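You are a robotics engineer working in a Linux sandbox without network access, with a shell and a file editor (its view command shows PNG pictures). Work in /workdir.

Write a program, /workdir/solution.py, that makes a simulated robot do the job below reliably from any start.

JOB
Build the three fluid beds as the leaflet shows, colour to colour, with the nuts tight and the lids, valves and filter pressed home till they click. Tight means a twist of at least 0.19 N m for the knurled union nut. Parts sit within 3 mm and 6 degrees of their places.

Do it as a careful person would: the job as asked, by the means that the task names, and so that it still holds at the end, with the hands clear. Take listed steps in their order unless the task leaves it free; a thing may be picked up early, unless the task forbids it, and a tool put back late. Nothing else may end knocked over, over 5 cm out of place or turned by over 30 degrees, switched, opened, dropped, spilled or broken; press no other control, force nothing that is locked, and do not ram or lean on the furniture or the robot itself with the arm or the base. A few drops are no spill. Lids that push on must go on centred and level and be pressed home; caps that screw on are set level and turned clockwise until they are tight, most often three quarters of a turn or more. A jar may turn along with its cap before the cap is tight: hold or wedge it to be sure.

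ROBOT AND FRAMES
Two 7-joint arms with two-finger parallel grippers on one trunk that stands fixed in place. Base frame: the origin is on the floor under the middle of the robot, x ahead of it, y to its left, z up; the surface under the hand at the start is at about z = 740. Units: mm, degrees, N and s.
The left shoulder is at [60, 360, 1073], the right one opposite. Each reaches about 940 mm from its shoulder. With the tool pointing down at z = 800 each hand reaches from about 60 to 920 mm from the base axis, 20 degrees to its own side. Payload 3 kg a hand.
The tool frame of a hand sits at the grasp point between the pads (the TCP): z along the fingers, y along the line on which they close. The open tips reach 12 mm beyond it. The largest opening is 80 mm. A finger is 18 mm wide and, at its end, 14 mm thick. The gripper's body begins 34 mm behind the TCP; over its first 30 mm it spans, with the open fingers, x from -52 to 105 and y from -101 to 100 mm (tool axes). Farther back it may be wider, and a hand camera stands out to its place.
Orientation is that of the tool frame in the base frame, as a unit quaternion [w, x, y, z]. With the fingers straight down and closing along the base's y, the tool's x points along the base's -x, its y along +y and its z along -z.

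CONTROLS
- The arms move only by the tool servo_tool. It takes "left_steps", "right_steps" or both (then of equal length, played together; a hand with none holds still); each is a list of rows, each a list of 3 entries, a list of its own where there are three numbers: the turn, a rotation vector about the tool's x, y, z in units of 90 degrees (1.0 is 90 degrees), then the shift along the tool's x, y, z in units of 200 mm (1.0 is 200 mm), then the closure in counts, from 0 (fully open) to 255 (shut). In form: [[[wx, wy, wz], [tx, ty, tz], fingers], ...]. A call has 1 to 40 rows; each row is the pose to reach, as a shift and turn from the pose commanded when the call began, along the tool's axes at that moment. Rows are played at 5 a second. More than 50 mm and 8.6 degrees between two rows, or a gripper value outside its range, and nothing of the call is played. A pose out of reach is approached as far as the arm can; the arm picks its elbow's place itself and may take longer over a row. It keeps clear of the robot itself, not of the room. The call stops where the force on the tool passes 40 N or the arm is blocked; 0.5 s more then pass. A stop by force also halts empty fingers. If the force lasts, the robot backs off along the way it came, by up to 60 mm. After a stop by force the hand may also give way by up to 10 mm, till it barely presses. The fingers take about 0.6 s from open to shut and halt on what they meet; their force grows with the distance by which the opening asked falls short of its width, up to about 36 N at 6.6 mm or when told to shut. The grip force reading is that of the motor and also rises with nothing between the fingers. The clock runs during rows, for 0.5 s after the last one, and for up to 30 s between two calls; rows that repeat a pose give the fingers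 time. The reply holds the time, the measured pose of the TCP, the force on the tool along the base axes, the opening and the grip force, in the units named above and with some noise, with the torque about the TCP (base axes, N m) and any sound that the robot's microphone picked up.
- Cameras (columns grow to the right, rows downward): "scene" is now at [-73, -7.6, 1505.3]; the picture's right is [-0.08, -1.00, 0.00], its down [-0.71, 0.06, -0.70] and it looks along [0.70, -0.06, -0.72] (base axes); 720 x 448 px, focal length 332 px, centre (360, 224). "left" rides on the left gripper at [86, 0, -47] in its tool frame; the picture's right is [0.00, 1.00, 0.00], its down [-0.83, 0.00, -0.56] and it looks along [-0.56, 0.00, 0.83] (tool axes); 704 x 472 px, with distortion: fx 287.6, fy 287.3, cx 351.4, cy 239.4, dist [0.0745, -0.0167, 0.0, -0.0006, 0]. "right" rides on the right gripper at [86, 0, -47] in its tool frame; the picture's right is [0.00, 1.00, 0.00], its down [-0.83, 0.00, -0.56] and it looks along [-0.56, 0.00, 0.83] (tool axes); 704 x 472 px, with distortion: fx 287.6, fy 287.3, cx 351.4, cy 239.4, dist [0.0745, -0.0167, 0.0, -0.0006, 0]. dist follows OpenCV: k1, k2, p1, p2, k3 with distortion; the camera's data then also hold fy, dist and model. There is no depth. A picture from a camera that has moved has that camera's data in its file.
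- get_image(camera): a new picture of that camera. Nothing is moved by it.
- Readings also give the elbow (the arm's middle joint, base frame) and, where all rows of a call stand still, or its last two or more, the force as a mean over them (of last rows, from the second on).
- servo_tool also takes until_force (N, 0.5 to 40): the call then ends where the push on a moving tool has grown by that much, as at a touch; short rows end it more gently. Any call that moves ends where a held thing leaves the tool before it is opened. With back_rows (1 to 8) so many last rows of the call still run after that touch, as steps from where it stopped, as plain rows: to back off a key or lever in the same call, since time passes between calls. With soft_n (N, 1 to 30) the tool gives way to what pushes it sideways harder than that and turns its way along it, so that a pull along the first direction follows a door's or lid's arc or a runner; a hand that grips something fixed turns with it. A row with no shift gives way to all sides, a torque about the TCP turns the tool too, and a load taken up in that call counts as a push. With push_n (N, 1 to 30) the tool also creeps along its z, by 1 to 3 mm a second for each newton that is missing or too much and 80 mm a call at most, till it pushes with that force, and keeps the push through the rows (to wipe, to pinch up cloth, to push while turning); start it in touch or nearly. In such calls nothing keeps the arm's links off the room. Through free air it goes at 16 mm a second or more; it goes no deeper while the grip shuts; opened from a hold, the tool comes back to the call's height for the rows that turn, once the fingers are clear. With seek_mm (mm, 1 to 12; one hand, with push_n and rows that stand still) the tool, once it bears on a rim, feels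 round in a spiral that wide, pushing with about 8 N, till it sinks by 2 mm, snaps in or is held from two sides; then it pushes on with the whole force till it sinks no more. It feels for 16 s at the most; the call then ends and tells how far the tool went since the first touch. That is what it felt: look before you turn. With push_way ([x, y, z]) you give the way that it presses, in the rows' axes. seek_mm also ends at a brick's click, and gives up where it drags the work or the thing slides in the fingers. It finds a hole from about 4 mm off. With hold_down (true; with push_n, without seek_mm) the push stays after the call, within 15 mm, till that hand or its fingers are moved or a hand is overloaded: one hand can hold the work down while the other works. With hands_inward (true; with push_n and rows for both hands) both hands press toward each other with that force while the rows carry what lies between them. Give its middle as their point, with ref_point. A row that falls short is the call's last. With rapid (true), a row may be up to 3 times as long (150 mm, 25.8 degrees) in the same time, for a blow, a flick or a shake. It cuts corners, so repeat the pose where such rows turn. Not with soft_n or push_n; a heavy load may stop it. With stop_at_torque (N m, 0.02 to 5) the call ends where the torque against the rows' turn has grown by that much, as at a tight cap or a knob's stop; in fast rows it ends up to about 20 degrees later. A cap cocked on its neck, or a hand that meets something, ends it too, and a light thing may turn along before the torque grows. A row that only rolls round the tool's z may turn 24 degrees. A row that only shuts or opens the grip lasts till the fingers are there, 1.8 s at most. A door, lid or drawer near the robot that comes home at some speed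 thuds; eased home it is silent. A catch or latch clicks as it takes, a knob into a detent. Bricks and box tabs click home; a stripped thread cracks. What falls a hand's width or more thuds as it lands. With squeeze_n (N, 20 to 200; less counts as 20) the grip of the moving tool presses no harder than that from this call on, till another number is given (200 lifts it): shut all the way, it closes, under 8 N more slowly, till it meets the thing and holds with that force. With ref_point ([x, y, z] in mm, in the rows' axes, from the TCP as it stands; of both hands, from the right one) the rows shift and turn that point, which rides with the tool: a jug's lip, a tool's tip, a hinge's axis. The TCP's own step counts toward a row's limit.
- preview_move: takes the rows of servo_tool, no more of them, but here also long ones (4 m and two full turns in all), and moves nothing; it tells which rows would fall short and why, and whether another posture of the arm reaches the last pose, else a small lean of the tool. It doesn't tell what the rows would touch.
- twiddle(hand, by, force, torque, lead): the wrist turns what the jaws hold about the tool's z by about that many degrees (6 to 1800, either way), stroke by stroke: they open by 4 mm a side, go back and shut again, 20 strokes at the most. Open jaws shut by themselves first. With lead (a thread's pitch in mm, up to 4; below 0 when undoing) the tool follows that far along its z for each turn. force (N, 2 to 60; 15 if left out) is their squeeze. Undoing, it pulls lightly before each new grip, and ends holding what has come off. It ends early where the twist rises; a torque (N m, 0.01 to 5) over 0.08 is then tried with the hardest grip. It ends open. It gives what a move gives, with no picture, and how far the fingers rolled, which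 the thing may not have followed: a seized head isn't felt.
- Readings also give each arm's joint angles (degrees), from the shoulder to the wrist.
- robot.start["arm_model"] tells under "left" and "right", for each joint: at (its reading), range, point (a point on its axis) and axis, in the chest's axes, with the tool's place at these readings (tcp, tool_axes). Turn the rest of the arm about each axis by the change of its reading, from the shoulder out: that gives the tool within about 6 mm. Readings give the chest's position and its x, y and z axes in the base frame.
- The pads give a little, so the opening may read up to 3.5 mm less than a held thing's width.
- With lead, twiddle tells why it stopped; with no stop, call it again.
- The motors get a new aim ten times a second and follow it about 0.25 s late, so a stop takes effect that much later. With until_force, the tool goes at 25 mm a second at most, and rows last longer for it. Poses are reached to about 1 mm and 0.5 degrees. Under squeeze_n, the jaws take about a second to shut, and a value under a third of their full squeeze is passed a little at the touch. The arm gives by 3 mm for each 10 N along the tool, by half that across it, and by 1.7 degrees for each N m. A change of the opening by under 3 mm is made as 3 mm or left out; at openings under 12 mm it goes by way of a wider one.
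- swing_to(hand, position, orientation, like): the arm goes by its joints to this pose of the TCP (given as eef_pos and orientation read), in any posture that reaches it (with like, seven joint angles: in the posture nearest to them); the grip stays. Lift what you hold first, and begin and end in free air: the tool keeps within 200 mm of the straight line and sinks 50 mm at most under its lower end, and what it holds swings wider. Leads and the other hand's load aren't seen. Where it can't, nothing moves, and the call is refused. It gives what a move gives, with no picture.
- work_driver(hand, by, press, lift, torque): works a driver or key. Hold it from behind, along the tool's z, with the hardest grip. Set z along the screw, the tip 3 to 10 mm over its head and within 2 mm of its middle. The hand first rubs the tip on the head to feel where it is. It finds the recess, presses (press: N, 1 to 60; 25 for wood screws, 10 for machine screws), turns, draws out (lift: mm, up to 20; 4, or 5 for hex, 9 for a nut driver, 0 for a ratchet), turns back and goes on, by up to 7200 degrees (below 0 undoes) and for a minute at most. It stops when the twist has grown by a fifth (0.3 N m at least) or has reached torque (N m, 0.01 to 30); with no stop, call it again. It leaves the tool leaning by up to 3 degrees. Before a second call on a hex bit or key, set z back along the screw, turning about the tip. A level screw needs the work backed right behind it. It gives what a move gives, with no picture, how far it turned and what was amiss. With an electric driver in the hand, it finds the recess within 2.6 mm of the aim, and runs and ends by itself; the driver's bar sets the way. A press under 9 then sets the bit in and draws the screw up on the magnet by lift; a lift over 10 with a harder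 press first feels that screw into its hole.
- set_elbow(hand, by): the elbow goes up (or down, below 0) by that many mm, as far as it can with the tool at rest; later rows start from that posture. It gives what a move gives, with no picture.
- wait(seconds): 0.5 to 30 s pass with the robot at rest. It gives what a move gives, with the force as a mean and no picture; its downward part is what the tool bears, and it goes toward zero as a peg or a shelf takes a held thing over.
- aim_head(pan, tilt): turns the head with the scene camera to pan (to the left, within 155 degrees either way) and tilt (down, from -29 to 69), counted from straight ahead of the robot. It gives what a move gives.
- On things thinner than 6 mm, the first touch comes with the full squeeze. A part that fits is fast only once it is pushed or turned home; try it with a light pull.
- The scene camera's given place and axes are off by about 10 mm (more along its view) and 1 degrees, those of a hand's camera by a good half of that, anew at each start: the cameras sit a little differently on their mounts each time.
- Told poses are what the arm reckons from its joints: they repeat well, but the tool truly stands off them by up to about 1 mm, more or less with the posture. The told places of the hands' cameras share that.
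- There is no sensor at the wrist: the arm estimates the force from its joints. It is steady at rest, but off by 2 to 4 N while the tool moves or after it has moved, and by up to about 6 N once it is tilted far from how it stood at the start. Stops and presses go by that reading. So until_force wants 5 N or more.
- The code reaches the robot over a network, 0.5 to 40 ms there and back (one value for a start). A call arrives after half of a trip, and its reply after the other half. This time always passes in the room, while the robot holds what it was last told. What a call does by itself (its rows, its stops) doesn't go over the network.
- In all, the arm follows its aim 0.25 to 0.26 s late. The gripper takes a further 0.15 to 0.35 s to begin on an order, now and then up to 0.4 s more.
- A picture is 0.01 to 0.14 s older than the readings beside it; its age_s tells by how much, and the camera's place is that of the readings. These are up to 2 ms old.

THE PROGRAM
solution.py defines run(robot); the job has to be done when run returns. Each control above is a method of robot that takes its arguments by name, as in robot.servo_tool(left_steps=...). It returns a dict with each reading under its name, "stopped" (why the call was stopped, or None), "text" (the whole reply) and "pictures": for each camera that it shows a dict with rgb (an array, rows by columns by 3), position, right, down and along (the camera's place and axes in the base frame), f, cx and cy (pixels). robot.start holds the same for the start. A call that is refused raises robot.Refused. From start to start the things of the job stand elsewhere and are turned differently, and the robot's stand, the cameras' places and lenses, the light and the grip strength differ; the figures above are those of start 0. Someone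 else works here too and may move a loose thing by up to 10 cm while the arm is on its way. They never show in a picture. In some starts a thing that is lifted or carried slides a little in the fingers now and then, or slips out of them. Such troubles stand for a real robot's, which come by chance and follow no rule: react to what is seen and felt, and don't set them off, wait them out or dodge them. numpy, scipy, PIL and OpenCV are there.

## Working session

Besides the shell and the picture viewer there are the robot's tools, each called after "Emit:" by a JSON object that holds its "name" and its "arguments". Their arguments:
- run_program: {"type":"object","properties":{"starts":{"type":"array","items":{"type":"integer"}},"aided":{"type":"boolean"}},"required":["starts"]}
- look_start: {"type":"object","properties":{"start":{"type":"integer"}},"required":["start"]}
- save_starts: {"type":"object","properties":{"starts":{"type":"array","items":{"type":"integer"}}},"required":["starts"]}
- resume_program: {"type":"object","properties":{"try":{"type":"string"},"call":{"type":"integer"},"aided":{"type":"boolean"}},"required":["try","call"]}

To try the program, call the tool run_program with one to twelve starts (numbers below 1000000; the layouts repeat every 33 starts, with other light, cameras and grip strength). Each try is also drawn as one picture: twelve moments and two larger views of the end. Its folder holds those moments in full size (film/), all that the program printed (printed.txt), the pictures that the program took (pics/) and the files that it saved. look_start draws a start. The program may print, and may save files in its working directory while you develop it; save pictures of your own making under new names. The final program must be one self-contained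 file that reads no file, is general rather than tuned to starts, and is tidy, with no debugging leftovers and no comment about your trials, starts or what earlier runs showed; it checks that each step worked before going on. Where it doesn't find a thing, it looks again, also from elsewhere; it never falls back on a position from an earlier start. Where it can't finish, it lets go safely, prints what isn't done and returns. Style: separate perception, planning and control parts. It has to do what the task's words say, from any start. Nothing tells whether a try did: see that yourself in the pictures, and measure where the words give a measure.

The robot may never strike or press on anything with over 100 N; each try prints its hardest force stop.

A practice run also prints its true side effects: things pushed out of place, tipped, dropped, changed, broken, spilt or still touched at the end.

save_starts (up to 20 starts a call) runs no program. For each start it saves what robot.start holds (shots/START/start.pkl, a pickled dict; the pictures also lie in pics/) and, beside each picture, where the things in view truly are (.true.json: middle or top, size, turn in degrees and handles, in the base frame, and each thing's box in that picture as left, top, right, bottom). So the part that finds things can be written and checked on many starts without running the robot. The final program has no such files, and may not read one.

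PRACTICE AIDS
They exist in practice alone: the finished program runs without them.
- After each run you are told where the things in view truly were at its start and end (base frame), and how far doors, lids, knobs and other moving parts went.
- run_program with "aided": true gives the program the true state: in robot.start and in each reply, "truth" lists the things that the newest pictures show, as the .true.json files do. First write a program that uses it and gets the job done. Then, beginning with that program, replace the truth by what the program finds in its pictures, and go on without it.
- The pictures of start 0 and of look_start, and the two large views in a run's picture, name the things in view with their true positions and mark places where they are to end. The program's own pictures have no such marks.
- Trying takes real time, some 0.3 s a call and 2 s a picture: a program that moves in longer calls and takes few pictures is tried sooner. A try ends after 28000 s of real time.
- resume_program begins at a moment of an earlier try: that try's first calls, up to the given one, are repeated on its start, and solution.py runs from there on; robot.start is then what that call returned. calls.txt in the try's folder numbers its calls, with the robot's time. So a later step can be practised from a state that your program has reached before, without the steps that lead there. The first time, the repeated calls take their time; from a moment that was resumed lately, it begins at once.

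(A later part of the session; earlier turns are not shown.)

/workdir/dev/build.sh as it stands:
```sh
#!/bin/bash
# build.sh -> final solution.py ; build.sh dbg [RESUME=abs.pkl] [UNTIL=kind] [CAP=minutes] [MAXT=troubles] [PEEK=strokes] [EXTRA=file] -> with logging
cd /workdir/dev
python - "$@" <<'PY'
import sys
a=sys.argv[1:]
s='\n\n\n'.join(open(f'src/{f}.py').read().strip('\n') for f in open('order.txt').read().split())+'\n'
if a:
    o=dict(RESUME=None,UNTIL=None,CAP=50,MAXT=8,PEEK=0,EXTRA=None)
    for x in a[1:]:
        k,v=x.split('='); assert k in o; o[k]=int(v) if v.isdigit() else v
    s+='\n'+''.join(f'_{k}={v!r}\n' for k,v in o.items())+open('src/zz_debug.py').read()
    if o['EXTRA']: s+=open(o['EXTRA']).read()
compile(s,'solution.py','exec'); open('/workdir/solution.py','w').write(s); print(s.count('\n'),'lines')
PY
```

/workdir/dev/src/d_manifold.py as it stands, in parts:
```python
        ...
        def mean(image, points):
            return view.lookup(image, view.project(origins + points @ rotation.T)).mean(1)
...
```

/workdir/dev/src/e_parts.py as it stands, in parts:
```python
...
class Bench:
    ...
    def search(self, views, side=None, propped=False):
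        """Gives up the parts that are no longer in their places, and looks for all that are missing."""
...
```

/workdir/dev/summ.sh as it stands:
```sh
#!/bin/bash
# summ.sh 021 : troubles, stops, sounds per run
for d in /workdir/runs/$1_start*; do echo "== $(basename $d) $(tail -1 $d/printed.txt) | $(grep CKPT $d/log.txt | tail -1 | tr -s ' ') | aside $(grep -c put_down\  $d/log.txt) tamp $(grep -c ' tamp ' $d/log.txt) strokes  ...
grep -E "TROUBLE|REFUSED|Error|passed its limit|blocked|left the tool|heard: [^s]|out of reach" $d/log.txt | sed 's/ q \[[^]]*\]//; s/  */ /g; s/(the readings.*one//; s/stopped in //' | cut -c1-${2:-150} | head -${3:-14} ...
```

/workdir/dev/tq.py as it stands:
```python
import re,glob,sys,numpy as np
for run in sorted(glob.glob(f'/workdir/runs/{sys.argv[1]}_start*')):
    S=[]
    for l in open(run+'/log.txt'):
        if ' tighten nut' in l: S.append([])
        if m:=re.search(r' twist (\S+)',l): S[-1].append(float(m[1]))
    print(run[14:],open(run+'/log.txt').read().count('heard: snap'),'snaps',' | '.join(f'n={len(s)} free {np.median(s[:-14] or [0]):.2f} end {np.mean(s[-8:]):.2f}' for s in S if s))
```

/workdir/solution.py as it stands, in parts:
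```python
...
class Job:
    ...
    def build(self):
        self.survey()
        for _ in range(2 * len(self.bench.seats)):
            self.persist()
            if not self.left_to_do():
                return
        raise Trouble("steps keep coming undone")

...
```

Emit:
{"name": "run_program", "arguments": {"starts": [26,27,28,29,30,31,32]}}

```text
start 26: the program ran to its end; ended at 2197 s after 1306 calls; force stops 0; side effects: none; picture: runs/037_start26/film.png
truly, at the start (base frame, mm): porous disc middle [512.0, -2.0, 745.0], turned 146.0 degrees; sealing ring middle [751.0, 173.0, 744.0], turned -163.0 degrees; powder tube middle [643.0, -253.0, 771.0], turned -176.0 degrees; porous disc middle [486.0, 114.0, 745.0], turned -114.0 degrees; sealing ring middle [815.0, 362.0, 744.0], turned 109.0 degrees; powder tube middle [698.0, -405.0, 771.0], turned 146.0 degrees; porous disc middle [892.0, 269.0, 745.0], turned 129.0 degrees; sealing ring middle [433.0, 232.0, 744.0], turned -151.0 degrees; powder tube middle [600.0, -343.0, 771.0], turned 173.0 degrees; knurled union nut middle [402.0, -353.0, 749.0], turned -116.0 degrees; dust lid middle [658.0, 249.0, 747.0], turned 174.0 degrees; needle valve middle [689.0, -37.0, 748.0], turned 84.0 degrees; knurled union nut middle [507.0, -82.0, 749.0], turned -95.0 degrees; dust lid middle [767.0, 248.0, 747.0], turned -79.0 degrees; needle valve middle [652.0, 146.0, 748.0], turned 172.0 degrees; knurled union nut middle [802.0, -252.0, 749.0], turned -92.0 degrees
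truly, at the end (base frame, mm): powder tube middle [627.0, 79.0, 820.0], turned 154.0 degrees; powder tube middle [628.0, -15.0, 820.0], turned 131.0 degrees; powder tube middle [627.0, -109.0, 820.0], turned 158.0 degrees; knurled union nut middle [627.0, -110.0, 792.0], turned -131.0 degrees; dust lid middle [627.0, 79.0, 847.0], turned -156.0 degrees; needle valve middle [563.0, -110.0, 777.0], turned 124.0 degrees; knurled union nut middle [627.0, 80.0, 792.0], turned -64.0 degrees; dust lid middle [628.0, -15.0, 847.0], turned -28.0 degrees; needle valve middle [563.0, 80.0, 777.0], turned 168.0 degrees; knurled union nut middle [627.0, -15.0, 792.0], turned -47.0 degrees; dust lid middle [627.0, -109.0, 847.0], turned 17.0 degrees; needle valve middle [563.0, -15.0, 777.0], turned 169.0 degrees; air filter middle [593.0, -173.0, 787.0], turned -110.0 degrees
Trying again: the left arm was stopped: stopped in row 10 (left hand): the held thing left the tool; the commanded pose is now the measured one.
Trying again: the left arm was stopped: stopped in row 9 (left hand): the held thing left the tool; the commanded pose is now the measured one.
The three fluid beds are built.
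real 3289 cpu 485

start 27: the program ran to its end; ended at 2387 s after 1382 calls; force stops 0; side effects: none; picture: runs/037_start27/film.png
truly, at the start (base frame, mm): porous disc middle [449.0, 331.0, 745.0], turned 14.0 degrees; sealing ring middle [546.0, 218.0, 744.0], turned -28.0 degrees; powder tube middle [395.0, -273.0, 771.0], turned 20.0 degrees; porous disc middle [627.0, 215.0, 745.0], turned -160.0 degrees; sealing ring middle [592.0, 410.0, 744.0], turned 14.0 degrees; powder tube middle [727.0, -387.0, 771.0], turned 162.0 degrees; porous disc middle [746.0, 159.0, 745.0], turned -11.0 degrees; sealing ring middle [701.0, 48.0, 744.0], turned 22.0 degrees; powder tube middle [642.0, -356.0, 771.0], turned -124.0 degrees; knurled union nut middle [504.0, -367.0, 749.0], turned -28.0 degrees; dust lid middle [678.0, 438.0, 747.0], turned 106.0 degrees; needle valve middle [433.0, -83.0, 748.0], turned -157.0 degrees; knurled union nut middle [670.0, -262.0, 749.0], turned -94.0 degrees; dust lid middle [788.0, 243.0, 747.0], turned -110.0 degrees; needle valve middle [528.0, 132.0, 748.0], turned -134.0 degrees; knurled union nut middle [820.0, -319.0, 749.0], turned -37.0 degrees
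truly, at the end (base frame, mm): powder tube middle [627.0, 80.0, 820.0], turned 95.0 degrees; powder tube middle [627.0, -15.0, 820.0], turned 147.0 degrees; powder tube middle [626.0, -110.0, 820.0], turned -140.0 degrees; knurled union nut middle [627.0, -110.0, 792.0], turned 6.0 degrees; dust lid middle [627.0, 80.0, 847.0], turned -119.0 degrees; needle valve middle [563.0, -15.0, 777.0], turned 145.0 degrees; knurled union nut middle [627.0, 80.0, 792.0], turned -79.0 degrees; dust lid middle [627.0, -15.0, 847.0], turned -80.0 degrees; needle valve middle [563.0, 80.0, 777.0], turned 167.0 degrees; knurled union nut middle [627.0, -15.0, 792.0], turned -22.0 degrees; dust lid middle [626.0, -110.0, 847.0], turned -99.0 degrees; needle valve middle [563.0, -110.0, 777.0], turned 168.0 degrees; air filter middle [593.0, -173.0, 787.0], turned -121.0 degrees
Trying again: the left arm was stopped: stopped in row 10 (left hand): the held thing left the tool; the commanded pose is now the measured one.
Trying again: the filter can't be taken as planned.
Trying again: the right arm was stopped: stopped in row 8 (right hand): the held thing left the tool; the commanded pose is now the measured one.
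The three fluid beds are built.
real 3542 cpu 555

start 28: the program ran to its end; ended at 2319 s after 1344 calls; force stops 0; side effects: none; picture: runs/037_start28/film.png
truly, at the start (base frame, mm): porous disc middle [559.0, 280.0, 745.0], turned -63.0 degrees; sealing ring middle [721.0, 337.0, 744.0], turned -75.0 degrees; powder tube middle [448.0, -138.0, 771.0], turned 155.0 degrees; porous disc middle [483.0, 384.0, 745.0], turned -100.0 degrees; sealing ring middle [473.0, 7.0, 744.0], turned 60.0 degrees; powder tube middle [804.0, -262.0, 771.0], turned -122.0 degrees; porous disc middle [647.0, 254.0, 745.0], turned -85.0 degrees; sealing ring middle [489.0, 151.0, 744.0], turned 27.0 degrees; powder tube middle [465.0, -369.0, 771.0], turned -102.0 degrees; knurled union nut middle [567.0, -320.0, 749.0], turned 113.0 degrees; dust lid middle [835.0, -23.0, 747.0], turned -174.0 degrees; needle valve middle [663.0, 313.0, 748.0], turned -111.0 degrees; knurled union nut middle [618.0, -188.0, 749.0], turned 9.0 degrees; dust lid middle [743.0, 172.0, 747.0], turned 161.0 degrees; needle valve middle [522.0, 72.0, 748.0], turned -93.0 degrees; knurled union nut middle [682.0, -321.0, 749.0], turned -131.0 degrees
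truly, at the end (base frame, mm): powder tube middle [627.0, 129.0, 820.0], turned 109.0 degrees; powder tube middle [626.0, 35.0, 820.0], turned -152.0 degrees; powder tube middle [627.0, -60.0, 820.0], turned 164.0 degrees; knurled union nut middle [627.0, 35.0, 792.0], turned 130.0 degrees; dust lid middle [627.0, 129.0, 847.0], turned 116.0 degrees; needle valve middle [563.0, 130.0, 777.0], turned 141.0 degrees; knurled union nut middle [627.0, 130.0, 792.0], turned -10.0 degrees; dust lid middle [626.0, 35.0, 847.0], turned -169.0 degrees; needle valve middle [564.0, -60.0, 777.0], turned -73.0 degrees; knurled union nut middle [627.0, -60.0, 792.0], turned -115.0 degrees; dust lid middle [627.0, -60.0, 847.0], turned 8.0 degrees; needle valve middle [564.0, 35.0, 777.0], turned -55.0 degrees; air filter middle [593.0, -123.0, 787.0], turned -121.0 degrees
Trying again: the right arm was stopped: stopped in row 1 (right hand): the held thing left the tool; the commanded pose is now the measured one.
Trying again: the right arm was stopped: stopped in row 6 (right hand): the held thing left the tool; the commanded pose is now the measured one.
Trying again: the left arm was stopped: stopped in row 10 (left hand): the held thing left the tool; the commanded pose is now the measured one.
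The three fluid beds are built.
real 3544 cpu 585

start 29: the program ran to its end; ended at 2215 s after 1299 calls; force stops 0; side effects: none; picture: runs/037_start29/film.png
truly, at the start (base frame, mm): porous disc middle [707.0, 81.0, 745.0], turned 159.0 degrees; sealing ring middle [472.0, 227.0, 744.0], turned 4.0 degrees; powder tube middle [422.0, -267.0, 771.0], turned -86.0 degrees; porous disc middle [569.0, 367.0, 745.0], turned -176.0 degrees; sealing ring middle [774.0, 340.0, 744.0], turned 111.0 degrees; powder tube middle [830.0, -353.0, 771.0], turned 54.0 degrees; porous disc middle [730.0, 258.0, 745.0], turned 157.0 degrees; sealing ring middle [466.0, -79.0, 744.0], turned 16.0 degrees; powder tube middle [451.0, -204.0, 771.0], turned -94.0 degrees; knurled union nut middle [711.0, -412.0, 749.0], turned 11.0 degrees; dust lid middle [799.0, 74.0, 747.0], turned -43.0 degrees; needle valve middle [494.0, 162.0, 748.0], turned -88.0 degrees; knurled union nut middle [516.0, -305.0, 749.0], turned -79.0 degrees; dust lid middle [653.0, 173.0, 747.0], turned -105.0 degrees; needle valve middle [591.0, 208.0, 748.0], turned -69.0 degrees; knurled union nut middle [558.0, -459.0, 749.0], turned 65.0 degrees
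truly, at the end (base frame, mm): powder tube middle [627.0, 80.0, 820.0], turned -11.0 degrees; powder tube middle [627.0, -15.0, 820.0], turned 39.0 degrees; powder tube middle [626.0, -110.0, 820.0], turned -139.0 degrees; knurled union nut middle [627.0, -15.0, 792.0], turned 43.0 degrees; dust lid middle [627.0, 80.0, 847.0], turned 18.0 degrees; needle valve middle [563.0, 80.0, 777.0], turned 166.0 degrees; knurled union nut middle [627.0, 80.0, 792.0], turned -64.0 degrees; dust lid middle [627.0, -15.0, 847.0], turned -45.0 degrees; needle valve middle [563.0, -15.0, 777.0], turned -155.0 degrees; knurled union nut middle [627.0, -110.0, 792.0], turned 97.0 degrees; dust lid middle [626.0, -110.0, 847.0], turned -165.0 degrees; needle valve middle [564.0, -110.0, 777.0], turned 146.0 degrees; air filter middle [593.0, -173.0, 787.0], turned -138.0 degrees
Trying again: the disc is no longer where it was.
Trying again: the disc is no longer where it was.
The three fluid beds are built.
real 3346 cpu 477

start 30: the program ran to its end; ended at 2206 s after 1304 calls; force stops 0; side effects: none; picture: runs/037_start30/film.png
truly, at the start (base frame, mm): porous disc middle [627.0, 312.0, 745.0], turned 10.0 degrees; sealing ring middle [534.0, -87.0, 744.0], turned 60.0 degrees; powder tube middle [525.0, -362.0, 771.0], turned -99.0 degrees; porous disc middle [649.0, 226.0, 745.0], turned 76.0 degrees; sealing ring middle [546.0, 47.0, 744.0], turned -38.0 degrees; powder tube middle [879.0, -71.0, 771.0], turned 80.0 degrees; porous disc middle [762.0, 389.0, 745.0], turned 40.0 degrees; sealing ring middle [572.0, 405.0, 744.0], turned 169.0 degrees; powder tube middle [817.0, -259.0, 771.0], turned 127.0 degrees; knurled union nut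 middle [611.0, -254.0, 749.0], turned 119.0 degrees; dust lid middle [765.0, 63.0, 747.0], turned -96.0 degrees; needle valve middle [569.0, 146.0, 748.0], turned -104.0 degrees; knurled union nut middle [635.0, -355.0, 749.0], turned 79.0 degrees; dust lid middle [842.0, 127.0, 747.0], turned -120.0 degrees; needle valve middle [459.0, -142.0, 748.0], turned 10.0 degrees; knurled union nut middle [819.0, -346.0, 749.0], turned 96.0 degrees
truly, at the end (base frame, mm): powder tube middle [677.0, 80.0, 820.0], turned -114.0 degrees; powder tube middle [677.0, -15.0, 820.0], turned 95.0 degrees; powder tube middle [677.0, -110.0, 820.0], turned 98.0 degrees; knurled union nut middle [677.0, 80.0, 792.0], turned 134.0 degrees; dust lid middle [677.0, 80.0, 847.0], turned -111.0 degrees; needle valve middle [613.0, 80.0, 777.0], turned 9.0 degrees; knurled union nut middle [677.0, -110.0, 792.0], turned 109.0 degrees; dust lid middle [677.0, -15.0, 847.0], turned -30.0 degrees; needle valve middle [613.0, -15.0, 777.0], turned 168.0 degrees; knurled union nut middle [677.0, -15.0, 792.0], turned 126.0 degrees; dust lid middle [677.0, -110.0, 847.0], turned -110.0 degrees; needle valve middle [613.0, -110.0, 777.0], turned 167.0 degrees; air filter middle [643.0, -173.0, 787.0], turned -135.0 degrees
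Trying again: the right arm was stopped: stopped in row 6 (right hand): the held thing left the tool; the commanded pose is now the measured one.
The three fluid beds are built.
real 3416 cpu 567

start 31: the program ran to its end; ended at 2182 s after 1280 calls; force stops 0; side effects: none; picture: runs/037_start31/film.png
truly, at the start (base frame, mm): porous disc middle [818.0, 310.0, 745.0], turned 30.0 degrees; sealing ring middle [461.0, 334.0, 744.0], turned 167.0 degrees; powder tube middle [848.0, -380.0, 771.0], turned 53.0 degrees; porous disc middle [544.0, 242.0, 745.0], turned 20.0 degrees; sealing ring middle [661.0, 369.0, 744.0], turned 82.0 degrees; powder tube middle [603.0, -312.0, 771.0], turned 158.0 degrees; porous disc middle [655.0, 293.0, 745.0], turned 91.0 degrees; sealing ring middle [791.0, 116.0, 744.0], turned 136.0 degrees; powder tube middle [692.0, -245.0, 771.0], turned 129.0 degrees; knurled union nut middle [893.0, -241.0, 749.0], turned -19.0 degrees; dust lid middle [655.0, 199.0, 747.0], turned 50.0 degrees; needle valve middle [734.0, 253.0, 748.0], turned 111.0 degrees; knurled union nut middle [577.0, -195.0, 749.0], turned -28.0 degrees; dust lid middle [763.0, 426.0, 747.0], turned -4.0 degrees; needle valve middle [693.0, 113.0, 748.0], turned 139.0 degrees; knurled union nut middle [723.0, -388.0, 749.0], turned -123.0 degrees
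truly, at the end (base frame, mm): powder tube middle [627.0, 130.0, 820.0], turned 37.0 degrees; powder tube middle [627.0, 35.0, 820.0], turned 127.0 degrees; powder tube middle [627.0, -60.0, 820.0], turned 99.0 degrees; knurled union nut middle [627.0, 35.0, 792.0], turned -77.0 degrees; dust lid middle [627.0, 130.0, 847.0], turned 124.0 degrees; needle valve middle [563.0, 130.0, 777.0], turned 168.0 degrees; knurled union nut middle [627.0, 130.0, 792.0], turned -27.0 degrees; dust lid middle [627.0, 35.0, 847.0], turned 10.0 degrees; needle valve middle [563.0, 35.0, 777.0], turned 172.0 degrees; knurled union nut middle [627.0, -60.0, 792.0], turned -124.0 degrees; dust lid middle [627.0, -60.0, 847.0], turned 56.0 degrees; needle valve middle [563.0, -60.0, 777.0], turned 164.0 degrees; air filter middle [593.0, -123.0, 787.0], turned -137.0 degrees
The three fluid beds are built.
real 3368 cpu 551

start 32: the program ran to its end; ended at 2114 s after 1241 calls; force stops 0; side effects: none; picture: runs/037_start32/film.png
truly, at the start (base frame, mm): porous disc middle [848.0, 336.0, 745.0], turned -148.0 degrees; sealing ring middle [595.0, 206.0, 744.0], turned 95.0 degrees; powder tube middle [836.0, -451.0, 771.0], turned -57.0 degrees; porous disc middle [471.0, 34.0, 745.0], turned 3.0 degrees; sealing ring middle [708.0, 233.0, 744.0], turned -66.0 degrees; powder tube middle [352.0, -269.0, 771.0], turned 127.0 degrees; porous disc middle [715.0, 87.0, 745.0], turned -108.0 degrees; sealing ring middle [519.0, 408.0, 744.0], turned -105.0 degrees; powder tube middle [736.0, -347.0, 771.0], turned -172.0 degrees; knurled union nut middle [629.0, -290.0, 749.0], turned 45.0 degrees; dust lid middle [770.0, 317.0, 747.0], turned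 118.0 degrees; needle valve middle [826.0, -196.0, 748.0], turned -36.0 degrees; knurled union nut middle [505.0, -350.0, 749.0], turned -86.0 degrees; dust lid middle [789.0, 197.0, 747.0], turned -97.0 degrees; needle valve middle [441.0, -153.0, 748.0], turned 134.0 degrees; knurled union nut middle [734.0, -267.0, 749.0], turned -85.0 degrees
truly, at the end (base frame, mm): powder tube middle [627.0, 80.0, 820.0], turned -57.0 degrees; powder tube middle [627.0, -16.0, 820.0], turned -143.0 degrees; powder tube middle [627.0, -110.0, 820.0], turned 172.0 degrees; knurled union nut middle [627.0, -15.0, 792.0], turned 61.0 degrees; dust lid middle [627.0, 80.0, 847.0], turned 148.0 degrees; needle valve middle [563.0, -110.0, 777.0], turned 146.0 degrees; knurled union nut middle [627.0, -110.0, 792.0], turned -52.0 degrees; dust lid middle [627.0, -16.0, 847.0], turned -67.0 degrees; needle valve middle [563.0, -15.0, 777.0], turned 153.0 degrees; knurled union nut middle [627.0, 80.0, 792.0], turned -69.0 degrees; dust lid middle [627.0, -110.0, 847.0], turned -166.0 degrees; needle valve middle [563.0, 80.0, 777.0], turned -168.0 degrees; air filter middle [593.0, -173.0, 787.0], turned -139.0 degrees
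The three fluid beds are built.
real 2965 cpu 383
```

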